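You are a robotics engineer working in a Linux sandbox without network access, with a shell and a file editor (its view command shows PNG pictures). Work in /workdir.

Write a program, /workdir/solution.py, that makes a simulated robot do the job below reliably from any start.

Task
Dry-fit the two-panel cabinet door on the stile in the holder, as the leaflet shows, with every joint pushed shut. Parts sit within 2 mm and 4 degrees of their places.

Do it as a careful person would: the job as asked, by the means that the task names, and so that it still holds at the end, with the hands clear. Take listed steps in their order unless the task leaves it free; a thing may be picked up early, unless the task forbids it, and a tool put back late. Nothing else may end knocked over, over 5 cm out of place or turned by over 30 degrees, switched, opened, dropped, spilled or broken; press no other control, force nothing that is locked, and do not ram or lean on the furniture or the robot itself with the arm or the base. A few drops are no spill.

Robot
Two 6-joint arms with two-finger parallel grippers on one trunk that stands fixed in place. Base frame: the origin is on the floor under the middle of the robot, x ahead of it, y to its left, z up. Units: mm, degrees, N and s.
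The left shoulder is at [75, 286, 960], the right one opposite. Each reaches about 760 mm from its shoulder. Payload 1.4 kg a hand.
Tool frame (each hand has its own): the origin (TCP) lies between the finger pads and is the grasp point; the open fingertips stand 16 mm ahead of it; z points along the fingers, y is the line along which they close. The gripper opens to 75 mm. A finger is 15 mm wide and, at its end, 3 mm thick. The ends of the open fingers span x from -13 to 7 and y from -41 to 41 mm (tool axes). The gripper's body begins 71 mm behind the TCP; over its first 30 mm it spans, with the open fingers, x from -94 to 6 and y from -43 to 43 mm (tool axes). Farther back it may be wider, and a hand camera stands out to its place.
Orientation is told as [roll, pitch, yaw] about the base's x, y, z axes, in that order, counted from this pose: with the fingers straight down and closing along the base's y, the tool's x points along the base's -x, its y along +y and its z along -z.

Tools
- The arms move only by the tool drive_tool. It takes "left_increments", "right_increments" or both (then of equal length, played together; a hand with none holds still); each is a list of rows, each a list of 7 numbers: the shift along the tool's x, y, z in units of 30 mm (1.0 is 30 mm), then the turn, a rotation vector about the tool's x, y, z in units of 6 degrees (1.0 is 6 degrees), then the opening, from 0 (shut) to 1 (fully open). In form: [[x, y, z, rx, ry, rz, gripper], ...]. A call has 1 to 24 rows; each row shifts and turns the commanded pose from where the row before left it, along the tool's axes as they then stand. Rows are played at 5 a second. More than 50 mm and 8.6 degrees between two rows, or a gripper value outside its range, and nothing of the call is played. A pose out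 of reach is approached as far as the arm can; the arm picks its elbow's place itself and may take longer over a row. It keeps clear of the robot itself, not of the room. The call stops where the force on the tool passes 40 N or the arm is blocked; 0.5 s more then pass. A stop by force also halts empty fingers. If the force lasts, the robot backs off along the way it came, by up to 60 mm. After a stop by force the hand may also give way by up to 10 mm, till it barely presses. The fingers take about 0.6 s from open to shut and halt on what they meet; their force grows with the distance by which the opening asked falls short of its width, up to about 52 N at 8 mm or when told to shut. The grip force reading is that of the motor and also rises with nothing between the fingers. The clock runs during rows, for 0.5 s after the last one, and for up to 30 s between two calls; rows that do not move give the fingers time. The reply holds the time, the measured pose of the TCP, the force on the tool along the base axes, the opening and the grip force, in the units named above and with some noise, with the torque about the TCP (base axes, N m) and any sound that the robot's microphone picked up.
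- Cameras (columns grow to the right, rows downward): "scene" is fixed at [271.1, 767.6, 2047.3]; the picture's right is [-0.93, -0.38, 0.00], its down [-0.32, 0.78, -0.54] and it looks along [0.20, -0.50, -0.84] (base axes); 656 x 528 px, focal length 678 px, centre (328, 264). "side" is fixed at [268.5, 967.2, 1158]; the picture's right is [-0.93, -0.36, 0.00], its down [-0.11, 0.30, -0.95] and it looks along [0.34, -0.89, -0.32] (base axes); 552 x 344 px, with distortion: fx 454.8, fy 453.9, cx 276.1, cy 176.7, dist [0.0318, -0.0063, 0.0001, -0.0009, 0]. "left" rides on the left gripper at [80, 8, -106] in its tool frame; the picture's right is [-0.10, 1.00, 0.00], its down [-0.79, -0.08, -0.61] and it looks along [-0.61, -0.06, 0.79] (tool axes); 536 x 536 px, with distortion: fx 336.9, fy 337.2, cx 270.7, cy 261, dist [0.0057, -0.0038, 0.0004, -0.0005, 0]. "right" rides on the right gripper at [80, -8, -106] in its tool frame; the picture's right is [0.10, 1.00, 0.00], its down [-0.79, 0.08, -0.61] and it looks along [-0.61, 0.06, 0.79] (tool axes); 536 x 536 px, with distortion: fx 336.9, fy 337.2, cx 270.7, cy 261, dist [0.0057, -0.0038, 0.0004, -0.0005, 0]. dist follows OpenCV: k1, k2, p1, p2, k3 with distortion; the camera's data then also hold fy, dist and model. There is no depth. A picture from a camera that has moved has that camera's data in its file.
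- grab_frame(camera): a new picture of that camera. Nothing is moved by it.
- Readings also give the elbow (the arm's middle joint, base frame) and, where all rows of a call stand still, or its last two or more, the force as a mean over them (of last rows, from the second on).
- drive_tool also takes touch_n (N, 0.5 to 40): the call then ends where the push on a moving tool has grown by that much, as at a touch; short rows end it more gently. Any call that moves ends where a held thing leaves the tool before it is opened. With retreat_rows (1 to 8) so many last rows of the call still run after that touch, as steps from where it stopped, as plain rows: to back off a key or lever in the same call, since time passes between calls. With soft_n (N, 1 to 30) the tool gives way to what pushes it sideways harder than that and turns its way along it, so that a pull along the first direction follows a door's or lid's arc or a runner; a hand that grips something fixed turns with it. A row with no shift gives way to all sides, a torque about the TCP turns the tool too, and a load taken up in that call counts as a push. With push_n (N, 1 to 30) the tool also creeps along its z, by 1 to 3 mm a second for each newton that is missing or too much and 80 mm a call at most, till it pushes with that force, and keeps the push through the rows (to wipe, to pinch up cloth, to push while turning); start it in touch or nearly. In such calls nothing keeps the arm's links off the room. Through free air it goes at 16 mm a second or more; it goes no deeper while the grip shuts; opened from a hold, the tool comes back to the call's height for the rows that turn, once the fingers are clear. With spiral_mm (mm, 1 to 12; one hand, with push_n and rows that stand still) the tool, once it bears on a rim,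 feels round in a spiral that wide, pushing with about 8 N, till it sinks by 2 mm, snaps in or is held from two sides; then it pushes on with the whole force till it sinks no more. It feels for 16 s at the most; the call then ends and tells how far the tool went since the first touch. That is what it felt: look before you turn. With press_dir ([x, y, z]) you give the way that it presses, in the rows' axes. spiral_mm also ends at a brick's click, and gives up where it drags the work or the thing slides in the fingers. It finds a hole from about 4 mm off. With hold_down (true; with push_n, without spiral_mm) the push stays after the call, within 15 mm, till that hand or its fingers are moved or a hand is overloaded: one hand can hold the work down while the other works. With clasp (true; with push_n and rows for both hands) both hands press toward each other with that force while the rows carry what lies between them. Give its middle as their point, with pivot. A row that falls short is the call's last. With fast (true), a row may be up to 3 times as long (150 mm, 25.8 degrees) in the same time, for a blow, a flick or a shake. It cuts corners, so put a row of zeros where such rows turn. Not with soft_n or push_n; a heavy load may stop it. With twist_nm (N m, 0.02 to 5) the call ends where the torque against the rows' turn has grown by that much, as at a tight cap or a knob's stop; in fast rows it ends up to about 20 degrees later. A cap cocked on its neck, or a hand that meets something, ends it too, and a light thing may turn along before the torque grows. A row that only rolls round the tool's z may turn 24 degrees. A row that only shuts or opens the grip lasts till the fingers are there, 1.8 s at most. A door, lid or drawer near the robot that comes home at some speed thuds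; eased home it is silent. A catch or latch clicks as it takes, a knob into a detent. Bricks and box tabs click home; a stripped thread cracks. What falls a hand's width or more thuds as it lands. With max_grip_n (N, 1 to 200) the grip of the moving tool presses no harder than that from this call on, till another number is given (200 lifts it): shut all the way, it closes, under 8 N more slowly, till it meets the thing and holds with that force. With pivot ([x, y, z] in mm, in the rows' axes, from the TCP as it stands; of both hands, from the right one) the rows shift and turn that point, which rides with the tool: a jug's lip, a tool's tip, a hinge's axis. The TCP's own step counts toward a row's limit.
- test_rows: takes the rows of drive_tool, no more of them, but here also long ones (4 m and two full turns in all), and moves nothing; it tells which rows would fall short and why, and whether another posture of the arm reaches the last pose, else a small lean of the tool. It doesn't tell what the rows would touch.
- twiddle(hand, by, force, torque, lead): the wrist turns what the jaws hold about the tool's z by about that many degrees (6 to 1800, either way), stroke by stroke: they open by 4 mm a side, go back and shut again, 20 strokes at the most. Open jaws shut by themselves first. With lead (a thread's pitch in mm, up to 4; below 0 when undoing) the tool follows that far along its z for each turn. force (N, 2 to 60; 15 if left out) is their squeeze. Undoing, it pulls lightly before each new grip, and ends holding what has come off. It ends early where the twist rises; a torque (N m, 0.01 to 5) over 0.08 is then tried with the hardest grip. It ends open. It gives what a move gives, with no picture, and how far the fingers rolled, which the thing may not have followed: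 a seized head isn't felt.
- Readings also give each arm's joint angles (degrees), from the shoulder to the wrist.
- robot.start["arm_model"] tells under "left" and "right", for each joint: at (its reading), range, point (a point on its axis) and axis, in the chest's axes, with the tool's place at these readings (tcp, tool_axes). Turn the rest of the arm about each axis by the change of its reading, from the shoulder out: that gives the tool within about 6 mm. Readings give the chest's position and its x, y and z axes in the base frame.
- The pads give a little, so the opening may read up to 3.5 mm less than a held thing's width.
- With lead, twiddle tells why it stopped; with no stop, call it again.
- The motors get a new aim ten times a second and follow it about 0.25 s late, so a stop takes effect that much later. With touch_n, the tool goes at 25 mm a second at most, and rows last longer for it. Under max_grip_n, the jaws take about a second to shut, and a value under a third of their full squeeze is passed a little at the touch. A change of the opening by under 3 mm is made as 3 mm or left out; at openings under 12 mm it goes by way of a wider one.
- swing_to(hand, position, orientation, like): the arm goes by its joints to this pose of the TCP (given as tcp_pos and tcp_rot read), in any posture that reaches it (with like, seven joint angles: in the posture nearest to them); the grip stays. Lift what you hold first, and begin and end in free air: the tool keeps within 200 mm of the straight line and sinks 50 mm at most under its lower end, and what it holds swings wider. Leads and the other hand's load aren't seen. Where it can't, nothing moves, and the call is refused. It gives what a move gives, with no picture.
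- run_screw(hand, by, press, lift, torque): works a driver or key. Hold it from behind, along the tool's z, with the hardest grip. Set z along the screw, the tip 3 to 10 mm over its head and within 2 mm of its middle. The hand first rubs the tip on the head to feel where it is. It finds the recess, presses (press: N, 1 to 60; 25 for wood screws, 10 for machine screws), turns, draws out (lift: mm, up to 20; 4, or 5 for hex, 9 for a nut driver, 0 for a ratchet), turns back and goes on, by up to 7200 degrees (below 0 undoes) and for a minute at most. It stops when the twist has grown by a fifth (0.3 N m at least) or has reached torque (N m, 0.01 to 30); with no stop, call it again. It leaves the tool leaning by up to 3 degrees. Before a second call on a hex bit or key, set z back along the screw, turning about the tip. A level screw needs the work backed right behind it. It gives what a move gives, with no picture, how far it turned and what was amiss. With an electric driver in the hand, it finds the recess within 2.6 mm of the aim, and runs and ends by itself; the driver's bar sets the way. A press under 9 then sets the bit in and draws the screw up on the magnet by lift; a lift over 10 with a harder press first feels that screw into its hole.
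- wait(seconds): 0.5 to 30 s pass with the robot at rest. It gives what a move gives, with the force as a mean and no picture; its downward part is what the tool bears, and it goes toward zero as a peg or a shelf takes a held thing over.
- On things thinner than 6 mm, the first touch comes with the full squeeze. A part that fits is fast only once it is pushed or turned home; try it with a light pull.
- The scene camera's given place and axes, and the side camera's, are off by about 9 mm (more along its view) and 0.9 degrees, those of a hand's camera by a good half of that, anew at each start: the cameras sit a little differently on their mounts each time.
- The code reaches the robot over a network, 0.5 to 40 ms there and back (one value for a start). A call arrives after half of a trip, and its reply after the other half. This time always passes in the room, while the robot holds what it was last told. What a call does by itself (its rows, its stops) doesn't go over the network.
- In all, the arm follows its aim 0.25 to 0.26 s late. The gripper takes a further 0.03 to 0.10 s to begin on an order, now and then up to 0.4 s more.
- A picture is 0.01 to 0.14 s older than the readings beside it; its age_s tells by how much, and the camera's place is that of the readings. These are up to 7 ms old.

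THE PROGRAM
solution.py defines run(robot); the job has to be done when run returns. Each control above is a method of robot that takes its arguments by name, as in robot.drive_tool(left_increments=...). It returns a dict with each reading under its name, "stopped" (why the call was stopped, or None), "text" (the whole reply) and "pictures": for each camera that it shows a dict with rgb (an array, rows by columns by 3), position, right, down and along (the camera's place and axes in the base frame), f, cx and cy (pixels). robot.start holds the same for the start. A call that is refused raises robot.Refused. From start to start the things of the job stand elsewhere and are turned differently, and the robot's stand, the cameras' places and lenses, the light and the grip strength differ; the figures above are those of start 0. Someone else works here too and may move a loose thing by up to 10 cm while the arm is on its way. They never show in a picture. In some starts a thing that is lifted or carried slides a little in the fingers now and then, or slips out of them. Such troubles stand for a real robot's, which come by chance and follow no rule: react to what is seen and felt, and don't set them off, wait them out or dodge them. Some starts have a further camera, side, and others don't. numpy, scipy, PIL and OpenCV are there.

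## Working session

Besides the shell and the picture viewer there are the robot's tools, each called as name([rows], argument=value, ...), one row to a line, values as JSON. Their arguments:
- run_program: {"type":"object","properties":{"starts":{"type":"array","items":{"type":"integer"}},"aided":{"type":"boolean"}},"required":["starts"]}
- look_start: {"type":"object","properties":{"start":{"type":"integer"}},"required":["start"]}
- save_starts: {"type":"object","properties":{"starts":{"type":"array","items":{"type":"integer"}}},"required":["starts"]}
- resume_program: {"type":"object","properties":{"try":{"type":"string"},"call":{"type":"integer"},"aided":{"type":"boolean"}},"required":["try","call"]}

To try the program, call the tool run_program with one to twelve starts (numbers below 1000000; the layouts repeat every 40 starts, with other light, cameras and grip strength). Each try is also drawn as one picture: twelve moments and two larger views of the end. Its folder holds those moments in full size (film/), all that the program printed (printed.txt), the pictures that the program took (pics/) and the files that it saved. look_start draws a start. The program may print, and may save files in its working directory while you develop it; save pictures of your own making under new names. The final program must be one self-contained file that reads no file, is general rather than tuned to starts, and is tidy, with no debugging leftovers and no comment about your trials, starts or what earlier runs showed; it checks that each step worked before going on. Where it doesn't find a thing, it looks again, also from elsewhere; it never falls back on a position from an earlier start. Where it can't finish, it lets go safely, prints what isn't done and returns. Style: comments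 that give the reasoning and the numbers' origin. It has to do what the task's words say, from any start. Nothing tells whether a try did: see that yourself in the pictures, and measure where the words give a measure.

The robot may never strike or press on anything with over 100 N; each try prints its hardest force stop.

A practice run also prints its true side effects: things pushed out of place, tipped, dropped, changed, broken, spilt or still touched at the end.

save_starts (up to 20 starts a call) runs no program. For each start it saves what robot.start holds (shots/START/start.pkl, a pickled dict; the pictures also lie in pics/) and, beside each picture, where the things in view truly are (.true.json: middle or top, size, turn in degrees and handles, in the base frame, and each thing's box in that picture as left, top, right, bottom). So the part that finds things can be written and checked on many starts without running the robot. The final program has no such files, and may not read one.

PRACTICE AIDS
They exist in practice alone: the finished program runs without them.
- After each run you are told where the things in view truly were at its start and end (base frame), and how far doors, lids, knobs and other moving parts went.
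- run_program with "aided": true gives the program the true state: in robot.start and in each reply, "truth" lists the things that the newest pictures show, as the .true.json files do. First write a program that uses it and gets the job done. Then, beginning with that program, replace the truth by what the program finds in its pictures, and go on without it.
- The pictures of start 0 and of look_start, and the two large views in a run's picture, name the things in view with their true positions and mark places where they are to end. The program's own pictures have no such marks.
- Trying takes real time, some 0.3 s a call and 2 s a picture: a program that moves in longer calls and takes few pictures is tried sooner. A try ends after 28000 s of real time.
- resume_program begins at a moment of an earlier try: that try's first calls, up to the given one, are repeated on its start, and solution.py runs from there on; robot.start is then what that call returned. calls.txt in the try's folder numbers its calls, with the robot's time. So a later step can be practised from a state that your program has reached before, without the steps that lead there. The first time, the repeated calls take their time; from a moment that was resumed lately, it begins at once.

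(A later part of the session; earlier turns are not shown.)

View /workdir/dev/m.png

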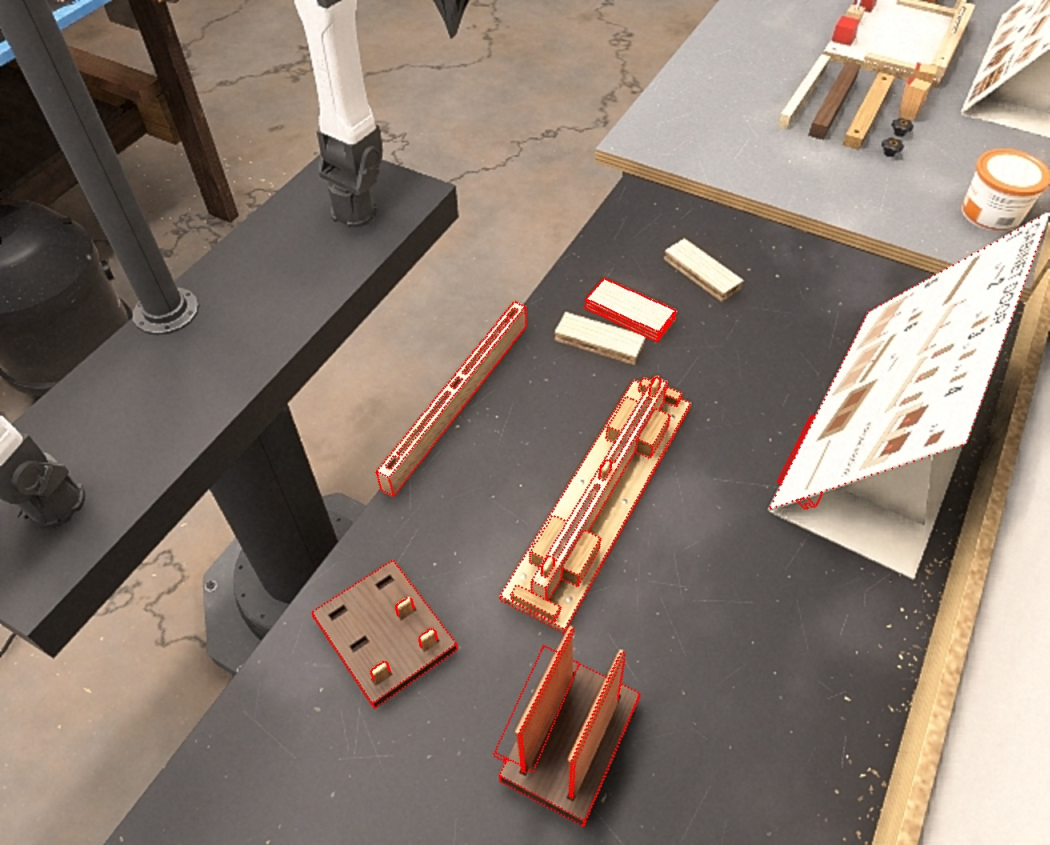

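```bash
cd /workdir; wc -l src/*.py; cat src/k_finding.py
```

```text
    99 src/a_geometry.py
   181 src/b_shapes.py
   248 src/c_vision.py
   151 src/d_hand.py
   285 src/e_arm.py
   190 src/f_parts.py
   362 src/g_cell.py
   206 src/h_plan.py
   268 src/i_skills.py
   339 src/j_fitting.py
   372 src/k_finding.py
   141 src/l_job.py
  2842 total


# ---------------------------------------------------------------------------
# Finding things anywhere on the bench
# ---------------------------------------------------------------------------

BENCH = np.array([(-275, -640), (400, 640)])        # the bench top, measured from the holder
REACHED = np.array([(400, -250), (750, 250)])       # where a holder can be that both arms reach
FOUND = 0.42                                        # true finds have a merit of 0.5 to 0.9
MOUNTING = np.array([9, 9, 15, 0.9, 0.9, 0.9])       # how far a room's camera is off its data
GROOVE_SHADE = 0.9                                  # grooves show darker than this, grain lighter
UNKNOWN = 0.35                                      # the share of any colour where nothing is seen


def ramp(value, low, high):
    return np.clip((value - low) / (high - low), 0, 1)


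def materials(view, centre):
    """How much each pixel looks like each material. The grey bench sets the white balance."""
    rgb = cv2.GaussianBlur(view.rgb.astype(np.float32), (0, 0), 1.0) + 1
    spots = np.column_stack(grid(range(-200, 300, 10), range(-560, 561, 10), [TABLE])) + (*centre, 0)
    u, v = view.project(spots[view.shows(spots)]).astype(int).T
    samples = rgb[v, u][np.argsort(rgb[v, u].sum(1))]
    rgb /= np.median(samples[len(samples) // 10:len(samples) * 6 // 10], axis=0)
    light, (r, g, b) = rgb.mean(2), np.moveaxis(rgb / rgb.sum(2, keepdims=True), 2, 0)
    # Against the bench, r - b is 0.06 to 0.2 for wood and over 0.26 for the stained panels.
    orange, red = ramp(r - b, 0.21, 0.27), ramp(r - g, 0.32, 0.4)
    wood = ramp(r - b, 0.035, 0.075) * (1 - orange)
    return {"wood": wood * ramp(light, 1.1, 1.9), "beech": ramp(r - b, 0.06, 0.1) * ramp(light, 1.3, 2.0),
            "brown": wood * (1 - ramp(light, 1.9, 2.4)), "orange": orange * (1 - red),
            "white": (1 - ramp(r - b, 0.1, 0.16)) * ramp(light, 1.6, 2.4)}


def sample(view, image, points):
    """The image's values where the points are seen (... x n x 3)."""
    uv = view.project(points.astype(np.float32)).astype(np.float32).reshape(-1, points.shape[-2], 2)
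    values = [cv2.remap(image, uv[at:at + 30000], None, cv2.INTER_NEAREST, borderValue=UNKNOWN)
              for at in range(0, len(uv), 30000)]
    return np.concatenate(values).reshape(points.shape[:-1])


def carried(group, motion):
    """Copies of a group of bodies, moved; the first carries the others."""
    copies = [copy.copy(body) for body in group]
    for body in copies:
        body.T, body.carrier = motion @ body.T, None if body is copies[0] else copies[0]
    return copies


def surface(body):
    """Points spread over a body's top, or over its face if it is a sheet."""
    points = np.column_stack(grid(*[np.linspace(-0.75, 0.75, 3 + int(h / 60)) * h
                                    for h in body.shape.half])) + body.shape.middle
    if body.shape is LEAFLET:
        points[:, 1] = 0.57 * points[:, 2] - 96
    points = apply(body.T, points)
    if body.shape is not LEAFLET and body.carrier is None:
        points[:, 2] = apply(body.T, body.shape.hulls[0])[:, 2].max()
    elif body.carrier:
        points = points[points[:, 2] > points[:, 2].mean() + 1]
    return np.unique(points.round(), axis=0)


class Search:
    """Looks through one picture. What known bodies cover counts neither for nor against a find."""

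    def __init__(self, cell, view):
        self.cell, self.view = cell, view
        centre = cell.holder.T[:2, 3] if cell.holder else REACHED.mean(0)
        self.colours, self.area = materials(view, centre), BENCH + centre if cell.holder else REACHED

    def uncovered(self):
        covered = np.zeros(self.view.rgb.shape[:2], np.uint8)
        for body in self.cell.bodies + self.view.screens:
            for hull in body.shape.hulls:
                points = apply(body.T, hull)
                if (apply(inv(self.view.T), points)[:, 2] > 5).all():
                    cv2.fillConvexPoly(covered, cv2.convexHull(
                        self.view.project(points).round().astype(np.int32)), 1)
        return {name: np.where(covered, UNKNOWN, image) for name, image in self.colours.items()}

    def filling(self, colours, group, places):
        """How well the bodies' own colours fill them, with the group shifted to each place."""
        return np.mean([sample(self.view, colours[body.shape.colour], surface(body) + places[:, None])
                        .mean(1) for body in group], 0)

    def guesses(self, colours, group, count):
        """The likeliest places for a group: its colours lie inside its outline, and not outside."""
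        view, found, kept = copy.copy(self.view), [], []
        view.screens, size = [], norm(group[0].shape.half[:2] if group[0].shape is LEAFLET
                                      else group[0].shape.half)
        step = np.clip(size / 12, 3, 12)
        places = np.column_stack(grid(*(np.arange(*ends, step) for ends in self.area.T), [0]))
        middle = sample(view, cv2.dilate(colours[group[-1].shape.colour], np.ones((9, 9))),
                        (places + group[0].T[:3, 3] + Z * group[0].shape.middle[2])[:, None])
        places = places[(middle[:, 0] >= UNKNOWN) | (len(group) > 1)]
        eye, sight = view.T[:3, 3], view.T[:3, 2]
        ahead = (eye + sight * (TABLE - eye[2]) / min(sight[2], -0.3)) * (1, 1, 0)
        lopsided = norm(sum(body.T[:2, 3] for body in group)) > 12      # a tray that is partly empty
        for yaw in np.arange(-180, 180 * lopsided, min(step / size / DEG, 15)) if len(places) else ():
            turned = carried(group, pose(rz(yaw)))
            filled = self.filling(colours, turned, places)
            index = np.argsort(-filled)[:1500]
            near, score = places[index], filled[index] / 2
            probe = carried(turned, shift(*ahead))
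            for body in probe:
                edges = Edges(view, body, probe)
                index = np.flatnonzero(edges.outline)
                index = index[::len(index) // 36 + 1]
                for sign in (1, -1) if len(index) else ():
                    points = edges.P[index] - ahead - sign * 0.75 * step * unit(edges.rate[index])
                    score += sign / len(probe) * sample(view, colours[body.shape.colour],
                                                        points + near[:, None]).mean(1)
            found += [(score[i], *near[i, :2], yaw) for i in np.argsort(-score)[:60]]
        for _, x, y, yaw in sorted(found, reverse=True):
            if len(kept) < count and all(np.hypot(x - a, y - b) + abs(np.sin((yaw - c) * DEG)) * size
                                         > 2 * step for a, b, c in kept):
                kept.append((x, y, yaw))
                yield carried(group, pose(rz(yaw), (x, y, 0)))

    def merit(self, group, colours, mm=6):
        """Fits a group to the picture; near 1 if all its edges and its colours are there."""
        lead = group[0]
        freedom = Freedom(group, pose(EYE, lead.T[:3, 3]),
                          [mm, mm, mm / 6, 0.3, 0.3, min(mm, 9) / norm(lead.shape.half) / DEG])
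        scene = list(dict.fromkeys(self.cell.bodies + group))
        share, length = Fit([self.view], group, scene, [freedom], mm).support()
        return share * length / (length + 2) * np.sqrt(self.filling(colours, group, 0 * EYE)[0])

    def gone(self, group):
        """Whether a group should show in the picture, and does not."""
        points, eye = surface(group[0]), self.view.T[:3, 3]
        others = [body for body in self.cell.bodies if body not in group] + self.view.screens
        if (self.view.shows(points) & (first_hit(eye, points, others) > 1)).mean() < 0.6:
            return False
        before = [body.T for body in group]
        merit = self.merit(group, self.colours, 5 if group[0].examined else 12)
        moved = norm(before[0][:3, 3] - group[0].T[:3, 3])
        if merit < 0.5 or moved > 4: say('still', group[0].name, '%.2f' % merit, moved.round())
        if group[0].examined and moved < 8:     # what the hands' cameras told is more exact
            for body, T in zip(group, before):
                body.T = T
        else:
            group[0].examined = False
        return merit < 0.7 * FOUND

    def find(self, group, least=FOUND):
        """Puts the group at the best of its likely places, in any of its stances."""
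        colours, cell = self.uncovered(), self.cell
        lead = group[0]
        rivals = [(self.merit(guess, colours, max(6, norm(lead.shape.half) / 12)), guess)
                  for stance in stances(group)
                  for guess in self.guesses(colours, stance, 4 if cell.holder else 12)]
        rivals = [(merit, guess) for merit, guess in rivals if not overlaps(core(guess[0]), cell.bodies) and (
            not isinstance(lead, Part) or abs(at_rest(cell, guess[0]) - guess[0].T)[2, 3] < 7)]
        # A part may also be in the seat that is next to be filled, or have dropped back into its tray.
        places = [(seat.T, None) for seat in cell.open_seats()[:1] if seat.kind.shape is lead.shape]
        if isinstance(lead, Part) and lead.home and lead.home[0] in cell.bodies:
            places.append((lead.home[0].T @ lead.home[1], lead.home[0]))
        for T, tray in places:
            guess = [Body(lead.name, lead.shape, T, tray)]
            if not overlaps(core(guess[0]), [body for body in cell.bodies if body.shape is lead.shape]):
                rivals.append((self.merit(guess, self.colours, 1.5), guess))
        merit, found = max(rivals, key=lambda rival: rival[0], default=(0, None))
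        say('find', group[0].name, '%.2f' % merit, found and log6(found[0].T))
        if merit > least:
            for body, twin in zip(group, found):
                body.T = twin.T
            lead.carrier = found[0].carrier
            cell.bodies += group
            cell.missing[:] = [other for other in cell.missing if other[0] is not lead]


def stances(group):
    """The ways in which a group can rest on the bench, each placed at the origin."""
    lead = group[0]
    if not isinstance(lead, Part):
        return [carried(group, shift(z=lead.T[2, 3]) @ inv(lead.T))]
    turns = (rx(90), EYE) if lead.shape in (STILE, PANEL) else (rx(90), EYE, ry(90))
    return [[Body(lead.name, lead.shape, pose(R, Z * (TABLE + up + np.abs(R[2]) @ lead.shape.half)))]
            for R in turns for up in ((0, PLATE) if lead.shape is STILE else (0,))]


def core(body):
    axis = body.shape.half.argmax()
    return apply(body.T, body.shape.middle
                 + np.outer(np.linspace(-0.8, 0.8, 20), EYE[axis] * body.shape.half))


def at_rest(cell, body):
    """The body's pose when it is set down on the bench, or on the holder's plate if it is over it."""
    over = (np.abs(apply(inv(cell.holder.T), core(body))[:, :2]) < HOLDER.half[:2]).all(1).any()
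    height = TABLE + PLATE * over + np.abs(body.T[2, :3]) @ body.shape.half
    return shift(z=height - body.T[2, 3]) @ body.T


def fixed_view(cell, camera):
    """A picture from a camera of the room, which is first set right against what is well known."""
    view = cell.picture(camera)
    known = [body for body in cell.bodies if (body.carrier or body).examined]
    share = 0.5 if camera in cell.cameras else 1.0
    view.T = cell.cameras.get(camera, view.T)
    if known:
        fit = Fit([view], known, cell.bodies, [Freedom([view], view.T, share * MOUNTING)], 25 * share)
        if fit.support()[0] < 0.4:
            fit.place(0 * fit.x)
    cell.cameras[camera] = view.T
    return view


def searches(cell):
    """One picture after the other: from the room's cameras, then from the hands'."""
    for camera in ("scene", "side"):
        if camera in cell.robot.start["pictures"]:
            yield Search(cell, fixed_view(cell, camera))
    patches = ((200, 300), (-90, 300), (110, 0), (-90, 0), (-90, -330), (150, -330))
    for x, y in patches if cell.holder else ():
        arm = cell.right if y < 0 else cell.left
        with contextlib.suppress(Setback):
            cell.park(arm.other)
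            calibrate(cell, arm)
            points = cell.holder.T[:3, 3] + (x, y, 0) + corners((-90, -130, -30), (90, 130, -30))
            cell.watch(arm, points, dips=(40, 52, 64), ranges=(340, 420, 500))
            views = [cell.view(arm)]
            cell.look([arm], views=views)
            yield Search(cell, views[0])


def survey(cell):
    """Checks that everything is still where it was, and searches for what is not."""
    for arm in cell.arms:
        cell.park(arm)
    for count, search in enumerate(searches(cell)):
        for body in cell.leaders() if count == 0 else ():
            if search.gone(cell.group(body)):
                cell.lose(body)
        # Big things come first, as a small one may look like a piece of a big one.
        for group in sorted(cell.missing, key=lambda group: -norm(group[0].shape.half)):
            search.find(group)
        if not cell.missing:
            break
    needed = [group[0].name for group in cell.missing if group[-1].shape not in (BLOCK, STAND)]
    if needed:
        raise Setback("not found: " + ", ".join(needed))
    for arm in cell.arms:
        calibrate(cell, arm)
    for body in sorted(cell.leaders(), key=lambda body: body.T[1, 3]):
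        if not body.examined and body.shape is not LEAFLET:
            examine(cell, body)


def find_holder(cell):
    """All else is measured from the holder, so an error in its place does no harm."""
    holder = Body("holder", HOLDER, shift(z=TABLE + 34.5))
    cell.missing.append([holder])
    for arm in cell.arms:
        cell.park(arm)
    for search in searches(cell):
        search.find([holder], 0.75 * FOUND)
        if holder in cell.bodies:
            break
    else:
        cell.missing.clear()
        raise Setback("the holder is not found")
    view, level = search.view, pose(rz(log6(holder.T)[5]), (*holder.T[:2, 3], TABLE + 34.5))
    view.T, holder.T = level @ inv(holder.T) @ view.T, level
    Fit([view], [holder], [holder], [on_bench(holder, 30, 3), Freedom([view], view.T, MOUNTING)], 6)
    cell.holder, cell.seats, holder.examined = holder, seats(holder), True
    # Other people's benches adjoin on both sides, and odds and ends stand along the back.
    x, y, _ = holder.T[:3, 3]
    cell.keep_out += [zone((x - 300, y + side * 650, 0), (x + 500, y + side * 1400, 930))
                      for side in (-1, 1)] + [zone((x + 300, y - 650, 0), (x + 900, y + 650, 1500))]
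    cell.unseen = [zone((x + 40, y - 650, 0), (x + 300, y + 650, 1010)),
                   zone((x - 100, y - 650, 0), (x + 300, y + 650, 890))]


def calibrate(cell, arm):
    """Learns where the arm's camera and fingers truly are, from five views of the holder."""
    postures = []
    while len(arm.sightings) < 5:
        cell.park(arm.other)
        if not arm.sightings and not postures:
            cell.find_fingers(arm)
        if len(postures) == 10:
            raise Setback(f"the {arm.name} camera does not find the holder")
        cell.watch(arm, apply(cell.holder.T, np.outer((-150, -50, 50, 150), X)), fresh=postures,
                   ranges=(190, 260, 340, 420))
        postures.append(arm.q)
        cell.look([arm], [], 30 if arm.sightings else 70)


def groove_contrast(cell, views, part):
    """Above zero if a part's only groove is on the face where it is thought to be, else below.

    A face's middle is compared with its rims, which works in the shade too, where edges fade.
    """
    half, total = part.shape.half, 0
    along, out = (X, Z) if part.shape is STILE else (Z, X)
    for view, side in itertools.product(views, (1, -1)):
        line = np.outer(np.linspace(-0.85, 0.85, 40), along * half) + side * out * half
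        strips = apply(part.T, line + np.outer((-6.8, 6.8, -2, 0, 2), Y)[:, None])
        eye, (a, b) = view.T[:3, 3], view.project(strips[:2])
        seen = np.abs((unit(np.gradient(a, axis=0)) * (b - a)[:, ::-1]) @ (1, -1)) > 7     # pixels wide
        for strip in strips[:2]:
            seen &= (view.shows(strip) & (first_hit(eye, strip, cell.bodies) > 1)
                     & (first_hit(eye, strip, view.screens, 2) > 1))
        if seen.sum() > 10:
            light = np.median(sample(view, view.channels[..., 0], strips[:, seen]), 1)
            total += side * (GROOVE_SHADE - light[2:].min() / light[:2].mean())
            say('groove', part.name, side, seen.sum(), light, '%.2f' % (light[2:].min() / light[:2].mean()))
    return total


def rivals(cell, part):
    """All the ways in which a part that was seen from afar may truly lie, with their freedoms."""
    axis = part.shape.half.argmax()
    kinds = (NARROW_KIND, WIDE_KIND) if part.name == "rail" else (part.kind,)
    start = part.T
    for kind, roll in itertools.product(kinds, range(0, 360, 30)):
        rolled = start @ pose(turn(axis, roll))
        if roll < 180 or kind in (STILE_KIND, NARROW_KIND):
            part.kind, part.T = kind, rolled
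            if roll % 90 == 0:
                part.T = at_rest(cell, part)
                yield cell.resting(part, 5), 1.0
            # It may also be propped up on something, which is less likely.
            part.T = rolled
            yield Freedom([part], rolled, [5, 5, 5, *(3 + 6 * EYE[axis])]), 0.93


def examine(cell, body):
    """A close look from the side shows just how a thing lies, and which face has the grooves."""
    group, postures, single = cell.group(body), [], isinstance(body, Part)
    arms = sorted(cell.arms, key=lambda arm: -arm.side * (body.T[1, 3] - cell.holder.T[1, 3]))
    # Seen from above, a groove's lit wall looks like the wood beside it.
    low = (24, 32) if single else (40, 52)
    for arm, dips in ((arms[0], low), (arms[0], (36, 48)), (arms[1], low), (arms[0], (44, 60))):
        cell.park(arm.other)
        try:
            cell.watch(arm, np.vstack([apply(b.T, b.shape.vertices) for b in group]), fresh=postures,
                       across=[body.T[:3, body.shape.half.argmax()] * single], dips=dips,
                       ranges=(220, 280, 350, 420))
        except Setback:
            continue
        postures.append(arm.q)
        views = [cell.view(arm)]
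        cell.look([arm], views=views)
        fit = Fit(views, group, cell.bodies, cell.loose(body, 12), 45)
        share, clear = fit.support()[0], True
        if single:
            results = []
            for freedom, likelihood in rivals(cell, body):
                trial = Fit(views, group, cell.bodies, [freedom], 14)
                results.append((trial.evidence(group) * likelihood, trial.support()[0], body.kind, body.T))
            evidence, share, body.kind, body.T = max(results, key=lambda result: result[0])
            margin = min(evidence - e for e, _, kind, T in results
                         if kind is not body.kind or abs(T[:3, 1] @ body.T[:3, 1]) < 0.77)
            clear = margin > 0.02 * evidence + 1
            if body.kind.lopsided:
                contrast = groove_contrast(cell, views, body)
                body.T = body.T if contrast > 0 else body.T @ TWIST
                clear &= abs(contrast) > 0.06 or dips[0] > 40
            say('   ', 'ev %.0f margin %.1f' % (evidence, margin), body.shape.half)
        say('examine', body.name, arm.name, 'share %.2f' % share, log6(body.T)); show(views, group, cell.bodies)
        if share < (0.65 if single else 0.45):      # the trays are dark, so their edges are faint
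            fit.place(0 * fit.x)
        elif clear:
            body.examined = True
            return
    cell.lose(body)
    raise Setback(f"the {body.name} is not seen clearly")
```

```bash
cd /workdir; cat src/g_cell.py src/l_job.py
```

```text
# ---------------------------------------------------------------------------
# The work cell: what is known of the things, looking at them, and getting past them
# ---------------------------------------------------------------------------

SOFT = 0.5                              # less support than this: not seen where it was expected
GOOD = 0.68                             # with more support, no better place is looked for
ASKEW = 2.5                             # a rail that leans by more degrees has to be set upright
PARKED = np.array([-85, 0, 88, 80, 90, 0.0])    # beside the shoulder, hiding none of the bench


def tipped(T, axis, angle, centre=None):
    """Tool poses turned about an axis through their pinch, or through another centre."""
    R = exp6(np.concatenate([0 * axis * angle, axis * angle], -1))[..., :3, :3]
    centre = apply(T, PINCH) if centre is None else centre
    return pose(R, centre - (R @ centre[..., None])[..., 0]) @ T


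def squared(grasp):
    """The nearest grasp at which both pads lie flat on the part."""
    closing = grasp[:3, 1]
    axis = EYE[np.abs(closing).argmax()] * np.sign(closing[np.abs(closing).argmax()])
    grasp = tipped(grasp, unit(np.cross(closing, axis)), angle_between(closing, axis))
    return shift(*-axis * (axis @ grasp[:3, 3])) @ grasp


def zone(lo, hi):
    middle, half = bounds(corners(lo, hi))
    return Body("zone", block_shape(2 * half), shift(*middle))


class Cell:
    def __init__(self, robot):
        self.robot, self.bodies = robot, []
        self.left, self.right = self.arms = [Arm(robot, name) for name in ("left", "right")]
        self.left.other, self.right.other = self.right, self.left
        self.rng = np.random.default_rng(1)
        self.holder, self.door = None, []       # door: the parts that are in their seats
        self.seats, self.unseen = [], []
        self.cameras = {}                       # the poses of the room's cameras, once known
        self.setbacks = 0                       # at the present step
        self.missing = []                       # groups of bodies whose place is not known
        self.displaced = {}                     # where things stood that have to be put back
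        self.keep_out = [zone((-150, -460, 0), (160, 460, 850))]        # the robot's own trunk

    @property
    def fixed(self):
        return [self.holder, *self.door]

    def group(self, body):
        """A body by itself, or a tray followed by all that stands in it."""
        tray = body.carrier or body
        return [tray] + [other for other in self.bodies if other.carrier is tray]

    def leaders(self):
        return [body for body in self.bodies if not body.carrier and body not in self.fixed]

    def lose(self, body):
        group = self.group(body)
        group[0].examined = False
        for bodies in (self.bodies, self.door):
            bodies[:] = [other for other in bodies if other not in group]
        self.missing.append(group)

    def open_seats(self):
        return [seat for seat in self.seats if seat.part not in self.door]

    def seat(self, seat, part, flip):
        """From now on the part counts as a piece of the door, with the axes of its seat."""
        seat.part, part.T, part.examined = part, seat.snap(part.T @ inv(flip)), True
        self.door.append(part)

    def hand_with(self, part):
        return next((arm for arm in self.arms if arm.held is part), None)

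    # -- looking

    def picture(self, camera):
        view = View(self.robot.grab_frame(camera=camera)["pictures"][camera])
        view.screens = [arm.screen() for arm in self.arms]
        return view

    def view(self, arm):
        view = self.picture(arm.name)
        view.T = arm.tool() @ arm.mount
        return view

    def look(self, arms, freedoms=(), reach=12, views=None, least=SOFT, widths=(1,)):
        """Fits the hand cameras, and what the freedoms set free, to new pictures.

        While the fit is not good, the vital freedoms are widened by the next of the `widths`.
        Nothing is changed unless their bodies were found, or are out of sight.
        """
        views = views or [self.view(arm) for arm in arms]
        freed = [body for freedom in freedoms for body in freedom.members]
        vital, trials = [freedom.members for freedom in freedoms if freedom.vital], []
        for width in widths:
            cameras = [Freedom([view] + [arm.held] * bool(arm.held), view.T, arm.camera_doubt())
                       for arm, view in zip(arms, views)]
            widened = [Freedom(f.members, f.frame, f.spread * (width if f.vital else 1)) for f in freedoms]
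            fit = Fit(views, list(dict.fromkeys(self.fixed + freed)), self.bodies, widened + cameras,
                      reach * width ** 0.8)
            worst = min([fit.support()[0] * (fit.support()[1] > 8)] + [
                share for share, length in map(fit.support, vital) if length > 5])
            trials.append((fit.evidence(None) - 5 * np.log(width), worst, fit, fit.x, cameras))
            fit.place(0 * fit.x)
            if worst > GOOD:
                break
        _, worst, fit, x, cameras = max(trials, key=lambda trial: (trial[1] > least, trial[0]))
        fit.found = worst > least
        if not fit.found:
            return fit
        fit.place(x)
        for arm, view, camera in zip(arms, views, cameras):
            share, length = fit.support(self.fixed, view)
            if share > 0.6 and length > 60:
                arm.learn(view.T, fit.covariance(camera))
            arm.fix(view.T)
        for arm in self.arms:
            if arm.held:
                arm.grasp = inv(arm.held.T) @ arm.tool() if arm.held in freed else arm.grasp
        return fit

    def locate(self, arms, freedoms, reach=12, least=SOFT):
        """A look that has to succeed."""
        fit = self.look(arms, freedoms, reach, None, least, (1, 2, 4))
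        if not fit.found:
            raise Setback(f"the {freedoms[0].members[0].name} is not where it should be")
        return fit.views

    def resting(self, body, mm):
        """A loose thing can slide on the bench; so can a tray, with all that stands in it."""
        group = self.group(body)
        return Freedom(group, pose(EYE, group[0].T[:3, 3]), [mm, mm, 0.4, 0.3, 0.3, mm / 3])

    def loose(self, body, mm):
        """As above; besides, a part in a tray has 1.5 mm of play, and leans by up to 6 degrees."""
        return [self.resting(body, mm)] + [
            Freedom([part], part.T @ shift(z=8 - part.shape.half[2]),
                    [1, 0.4, 0.3, min(mm / 2, 4), 0.3, 0.3], vital=part is body)
            for part in self.group(body)[1:] if part is body or part.shape is PANEL]

    def lean(self, rail):
        return log6(inv(self.door[0].T) @ rail.part.T @ inv(rail.offset))[3]

    def rocking(self):
        """The freedoms of the door so far, once the play in it is set back to its middle.

        It has about 1 mm along the holder. The rails right themselves, unless the panels' weight
        keeps them leaning.
        """
        seated = [seat for seat in self.seats if seat.part in self.door]
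        rails = [seat for seat in seated if seat.part.name == "rail"]
        offsets = [inv(seat.T) @ seat.snap(seat.part.T) for seat in seated]
        offsets[0] = offsets[0] @ shift(np.clip((inv(self.holder.T) @ self.door[0].T)[0, 3], -1.2, 1.2))
        leans = {rail: self.lean(rail) for rail in rails if abs(self.lean(rail)) > ASKEW}
        for seat, offset in zip(seated, offsets):
            seat.part.T = seat.T @ offset
            if seat in leans:
                seat.part.T = self.door[0].T @ about(22.5 * Z, rx(leans[seat])) @ seat.offset
        freedoms = [Freedom(list(self.door), self.holder.T @ shift(z=-22.5),
                            [0.6, 0.25, 0.3, 0.4, 0.1, 0.08], vital=False)]
        groups = [[seat.part for seat in seated if seat is rail or seat.rails == [rail]]
                  for rail in rails] + [[seat.part] for seat in seated if len(seat.rails) > 1]
        for group in groups:
            foot = self.door[0].T @ shift((inv(self.door[0].T) @ group[0].T)[0, 3], 0, 22.5)
            freedoms.append(Freedom(group, foot, [0.5, 0.3, 0, 1.0, 0, 35 / group[0].shape.half[0]],
                                    vital=False))
        if groups:
            freedoms.append(Freedom(sum(groups, []), self.door[0].T @ shift(z=22.5), [0, 0, 0, 2, 0, 0]))
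        return freedoms

    @staticmethod
    def in_jaws(arm, mm=2.5, degrees=5.0):
        """A gripped part can slide along the pads and turn about the line of closing."""
        arm.grasp = squared(arm.grasp)
        arm.carry()
        return Freedom([arm.held], arm.tool() @ shift(*PINCH), [mm, 0.4, mm, 0.8, degrees, 0.8])

    # -- getting about

    def obstacles(self, *but):
        """While something tall is missing, all the room that it might take up is kept out of."""
        unseen = any(body.shape is LEAFLET or body.shape is PANEL and body.carrier
                     for group in self.missing for body in group)
        return [body for body in self.bodies + self.keep_out + self.unseen * unseen if body not in but]

    def gaps(self, arm, q, opening=None, but=()):
        """How far the arm, and what it holds, stays clear of all else in these postures."""
        balls, other = arm.balls(q, opening), arm.other.balls()
        things = self.obstacles(arm.held, *but)
        gap = np.minimum(body_gap(balls, ARM_RADII, things),
                         ball_gap(balls, ARM_RADII, other, ARM_RADII))
        if arm.held:
            kind = arm.held.kind
            part = apply(arm.tool(q) @ inv(arm.grasp), kind.balls)
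            own = slice(len(HAND_BALLS), None)
            gap = np.minimum.reduce([
                gap, body_gap(part, kind.radii, things), ball_gap(part, kind.radii, other, ARM_RADII),
                ball_gap(part, kind.radii, balls[..., own, :], ARM_RADII[own])])
        return gap

    def route(self, arm, goal):
        """The shortest clear way over a few likely stops; its legs are only checked when needed."""
        ends = np.array([arm.q, goal])
        tools, end_gaps = arm.tool(ends), self.gaps(arm, ends)

        def clear(q):
            # The soft arm strays by about 10 mm on the way; near the ends less room must do.
            away = norm(arm.tool(q)[:, None, :3, 3] - tools[:, :3, 3])
            needed = np.minimum((end_gaps - 2 + 0.25 * away).min(1), 20 if arm.sightings else 45)
            return self.gaps(arm, q) > needed

        stops = [shift(back, 0, up) @ tools @ shift(z=out) for back, up, out in
                 ((0, 50, 0), (0, 0, -60), (-40, 110, 0), (-90, 60, 0), (-90, 190, 0))]
        stops, leeway = arm.solve(np.vstack(stops))
        stops = stops[leeway > 2]
        for count in (0, 60, 200):
            share = self.rng.uniform(size=(count, 6))
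            extra = ends[0] + share * (ends[1] - ends[0]) + self.rng.normal(size=(count, 6)) * 22
            nodes = np.clip(np.vstack([stops, extra - (0, 15, 0, 0, 0, 0)]), LOW + 4, HIGH - 4)
            nodes[:, 2] = np.maximum(nodes[:, 2], 22)
            nodes = np.vstack([ends, nodes[clear(nodes)]]) if len(nodes) else ends
            length = norm((nodes[:, None] - nodes) * (8, 8, 6, 4, 3, 2)) + 30
            checked = set()
            for _ in range(150):
                total, before = dijkstra(length, indices=1, return_predecessors=True)
                if np.isinf(total[0]):
                    break
                way = [0]
                while way[-1] != 1:
                    way.append(before[way[-1]])
                for a, b in set(zip(way, way[1:])) - checked:
                    leg = np.linspace(nodes[a], nodes[b], int(length[a, b] / 18) + 2)[1:-1]
                    if not clear(leg).all():
                        length[a, b] = length[b, a] = np.inf
                        break
                    checked.add((a, b))
                else:
                    return list(nodes[way[1:]])
        raise NoWay(f"the {arm.name} arm finds no clear way")

    def travel(self, arm, T):
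        arm.local = np.eye(4)
        arm.carry()
        goal, leeway = arm.solve(T)
        if leeway < -3:
            raise NoWay(f"the {arm.name} arm does not reach")
        arm.through(self.route(arm, np.clip(goal, LOW, HIGH)), 24 if arm.held else 32, free=True)

    def shut(self, arm):
        """Shuts an empty hand, where nothing can get between its fingers."""
        if self.gaps(arm, arm.q, 0) < 4:
            self.park(arm)
        arm.jaws(0)
        if arm.width > 4:
            arm.jaws(arm.width + 16)
            raise Setback(f"something is between the {arm.name} fingers")

    def park(self, arm):
        if norm(arm.q - PARKED) > 12:
            arm.local = np.eye(4)
            self.travel(arm, arm.tool(PARKED))

    def watch(self, arm, points, avoid=(), across=(), fresh=(), dips=(8, 22, 36, 50, 65),
              ranges=(190, 260, 340)):
        """Takes the arm's camera to where it sees the points, off the other arm's postures `avoid`.

        A line of sight at right angles to the ways `across` is preferred, and a posture unlike the
        postures `fresh`.
        """
        middle = points.mean(0)
        heading, dip, spin, far = grid(range(-100, 101, 20), dips, range(-90, 91, 45), ranges)
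        # The fingers fill the picture's lower half, so the points go 16 degrees above its middle.
        sight = rz(heading) @ ry(dip)
        upside_down = np.array([[0, 0, 1], [1, 0, 0], [0, 1, 0]])
        cameras = pose(sight @ upside_down @ rz(spin) @ rx(-16),
                       middle - far[:, None] * sight[..., 0])
        q, leeway = arm.solve(cameras @ inv(arm.mount))
        cost = far / 200 + np.abs(spin) / 400 + norm(q - arm.q) / 400
        for way in across:
            cost += 1.5 * np.abs(sight[..., 0] @ way)
        for posture in fresh:
            cost += 3 * np.exp(-(norm(q - posture) / 60) ** 2)
        index = np.flatnonzero(leeway > 10)
        index = index[self.gaps(arm, q[index]) > (22 if arm.sightings else 55)]
        other, screens = arm.other, [arm.other.screen()]
        walls = [body for body in self.fixed if not overlaps(points, [body])]
        for posture in avoid:
            index = index[ball_gap(arm.balls(q[index]), ARM_RADII, *other.laden(posture, OPEN)) > 30]
            screens = [Body("hand", screens[0].shape, other.tool(posture))]
        local = apply(inv(cameras), points)
        slope = local[..., :2] / np.maximum(local[..., 2:], 1)
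        seen = (np.abs(slope) < 0.72).all(2) & (slope[..., 1] < -0.05)
        index = index[np.argsort((cost - 5 * seen.mean(1))[index])][:120]
        for i in index:
            seen[i] &= first_hit(cameras[i, :3, 3], points, screens + walls) > 1
        for i in index[np.argsort((cost - 5 * seen.mean(1))[index])][:15:3]:
            with contextlib.suppress(NoWay):
                return self.travel(arm, cameras[i] @ inv(arm.mount))
        raise NoWay(f"the {arm.name} arm finds no place to look from")

    def attend(self, arm, poses, points):
        """Brings the arm to the first of its poses, with the other hand watching from the side."""
        # The robot also keeps the aims of a hard push clear of the other arm.
        q, _ = arm.solve(np.array(poses))
        pushing = q[-1] + arm.lead(q[-1], -Z * min(35, LONGEST_LEAD / arm.give(q[-1])))
        watch = functools.partial(self.watch, arm.other, points, avoid=[pushing, (pushing + q[-1]) / 2, *q],
                                  across=[(poses[0] @ arm.mount)[:3, 2]])
        try:
            watch()
            self.travel(arm, poses[0])
        except NoWay as e:
            say('NOWAY', e)
            with contextlib.suppress(NoWay):
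                self.park(arm.other)
            self.travel(arm, poses[0])
            with contextlib.suppress(NoWay):
                watch()

    # -- the cameras on the hands

    def find_fingers(self, arm):
        """Locates the camera on its mount from the fingertips, seen dark against the wall."""
        for pitch, heading in ((78, -10), (88, -35), (70, 10), (95, 0)):
            self.travel(arm, pose(rz(heading * arm.side) @ ry(-pitch) @ DOWN,
                                  (450, 300 * arm.side, 1120)))
            mounts = []
            for opening in (45, OPEN):
                arm.jaws(opening)
                mounts.append(mount_from_tips(self.picture(arm.name), arm.side, arm.width))
            if np.abs(log6(inv(mounts[0]) @ mounts[1])).max() < 0.8:
                arm.mount = mounts[1]
                return
        raise Setback(f"the {arm.name} camera does not show its fingertips")


def mount_from_tips(view, side, width):
    """The camera's pose in the tool's frame that puts both fingertips where the picture has them."""
    view.T = nominal = camera_mount(side)
    tips = np.array([(FINGERTIP + width / 2 * Y) * (1, sign, 1) for sign in (-1, 1)])
    seen = []
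    for tip in tips:
        # A window round the tip, enlarged five times and turned so that the tip points up.
        at, beside = view.project(np.array([tip, tip + Y]))
        right = unit(beside - at)
        up = np.array([right[1], -right[0]])
        v, u = np.mgrid[-45:45:0.2, -45:45:0.2]
        where = (at + u[..., None] * right - v[..., None] * up).astype(np.float32)
        grey = cv2.remap(view.channels[..., 0], where, None, cv2.INTER_CUBIC)
        dark = grey < (np.percentile(grey, 3) + np.percentile(grey, 60)) / 2
        top = np.argmax(dark.any(1))
        seen.append(where[top, int(np.flatnonzero(dark[top:top + 7].any(0)).mean()) if dark.any()
                          else 0])

    def misses(x):
        view.T = nominal @ exp6([*x[:3], 0, 0, x[3]])
        return np.append((view.project(tips) - seen).ravel(), x[3] / 5)

    misses(least_squares(misses, np.zeros(4)).x)
    return view.T


# ---------------------------------------------------------------------------
# The job
# ---------------------------------------------------------------------------

ATTEMPTS = 8                            # at one seat


def kit():
    """All that is to be found on the bench, in groups that move as one."""
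    def tray(name, shape, part, kind, places):
        body = Body(name, shape, shift(z=TABLE + shape.half[2]))
        return [body] + [Part(part, kind, shift(x, y, TABLE + z), body) for x, y, z in places]

    return [[Body("leaflet", LEAFLET, shift(z=TABLE))],
            tray("stand", STAND, "panel", PANEL_KIND, [(0, -28, 78), (0, 28, 78)]),
            tray("block", BLOCK, "tenon", TENON_KIND, zip(*grid((-32.5, 32.5), (-50, 0, 50), [25]))),
            *([Part(name, kind)] for name, kind in [("stile", STILE_KIND), ("rail", NARROW_KIND)] * 2
              + [("rail", WIDE_KIND)])]


def choose(cell, seat):
    """The loose part that is to go into the seat."""
    parts = [body for body in cell.bodies if body.shape is seat.kind.shape and body not in cell.door]
    if not parts:
        raise Setback(f"there is nothing to make the {seat.name} of")
    if seat.kind is STILE_KIND:
        # A stile on or behind the holder must go first: later it could not be got at.
        return max(parts, key=lambda part: apply(part.T, STILE.vertices)[:, 0].max()
                   - 3 * body_gap(apply(part.T, STILE_KIND.balls), STILE_KIND.radii, [cell.holder],
                                  bench=False))
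    # The hand's camera trails below it, so the parts nearest to the robot are in its way.
    started = [part for part in parts if seat.flip(part) is not None]
    return min(started or parts, key=lambda part: min(pick_cost(cell, part), 9) + part.T[0, 3] / 200)


def fill(cell, seat):
    """Goes on from whatever state the work is in, until the seat holds its part."""
    for count in range(8):
        part = cell.left.held or cell.right.held
        if not part:
            survey(cell)
            part = choose(cell, seat)
            if (flip := seat.flip(part)) is not None:
                return cell.seat(seat, part, flip)
        if part.shape is PANEL and part.carrier and pick_cost(cell, part) > 0.3 + 0.2 * count:
            with contextlib.suppress(NoWay):
                bring_round(cell, part.carrier)
                continue
        plan = Plan(cell, part, seat)
        if np.isinf(plan.cost):
            if cell.hand_with(part):
                put_down(cell, cell.hand_with(part))
            raise Setback(f"no grasp gets the {part.name} into its seat")
        say('plan %.1f' % plan.cost, plan.arm.name, log6(plan.grasp.T), plan.lean, plan.way and (plan.way.lean, plan.way.hold))
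        if not cell.hand_with(part):
            take(cell, plan, part)
        elif plan.way:
            return fit_part(cell, plan, part)
        else:
            hand_over(cell, plan, part)
    raise Setback(f"the {part.name} keeps changing hands")


def regain(cell):
    """After a setback: notes what has slipped out, and gets the hands clear of what they are at."""
    for arm in cell.arms:
        arm.failures += 1
        if arm.slipped():
            cell.lose(arm.held)
            arm.held = None
    for arm in sorted(cell.arms, key=lambda arm: bool(arm.held)):
        with contextlib.suppress(Setback):
            arm.relax()
            if cell.gaps(arm, arm.q) < 8 and (arm.held or arm.width > 2):
                arm.jaws(0 if arm.held else max(arm.opening, arm.width + 12))
            for _ in range(4):
                if cell.gaps(arm, arm.q) < 8:
                    arm.move(shift(z=25) @ arm.tool() if arm.held else arm.tool() @ shift(z=-25))
    for arm in cell.arms:
        with contextlib.suppress(Setback):
            if not arm.held:
                cell.park(arm)


def persist(cell, step, attempts=ATTEMPTS):
    for cell.setbacks in range(attempts):
        try:
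            return step()
        except Setback as setback:
            print(f"setback: {setback}")
            say('SETBACK', setback)
            regain(cell)
            if cell.setbacks == attempts - 1:
                raise


def complete(cell, seat):
    say('=====', seat.name)
    if seat in cell.open_seats():
        fill(cell, seat)
    # What stays just a little proud is pushed home by the parts above.
    if drive_home(cell, seat) > 4 and not seat.joints:
        cell.door.remove(seat.part)
        seat.part.jammed = True
        raise Setback(f"the {seat.name} is jammed")


def finish(cell):
    """If the upper stile is at its height over the lower one, all joints between them are shut."""
    top = cell.seats[-1]
    complete(cell, top)
    if inspect(cell, top).max() > 1.5 * SHUT:
        raise Setback("the joints do not shut")


def run(robot):
    cell = Cell(robot)
    try:
        for arm in cell.arms:
            arm.anchor()
        persist(cell, functools.partial(find_holder, cell), 3)
        cell.missing += kit()
        for seat in cell.seats:
            persist(cell, functools.partial(complete, cell, seat))
        persist(cell, functools.partial(finish, cell))
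        print("The door is together.")
    except Setback:
        print("not done:", ", ".join(seat.name for seat in cell.open_seats()) or "the last joints")
    for arm in cell.arms:
        with contextlib.suppress(Setback):
            if arm.held:
                persist(cell, functools.partial(put_down, cell, arm), 3)
    try:
        persist(cell, functools.partial(put_back, cell), 4)
    except Setback:
        print("not done: the panels' stand is not back in its place")
    for arm in cell.arms:
        with contextlib.suppress(Setback):
            cell.park(arm)
```

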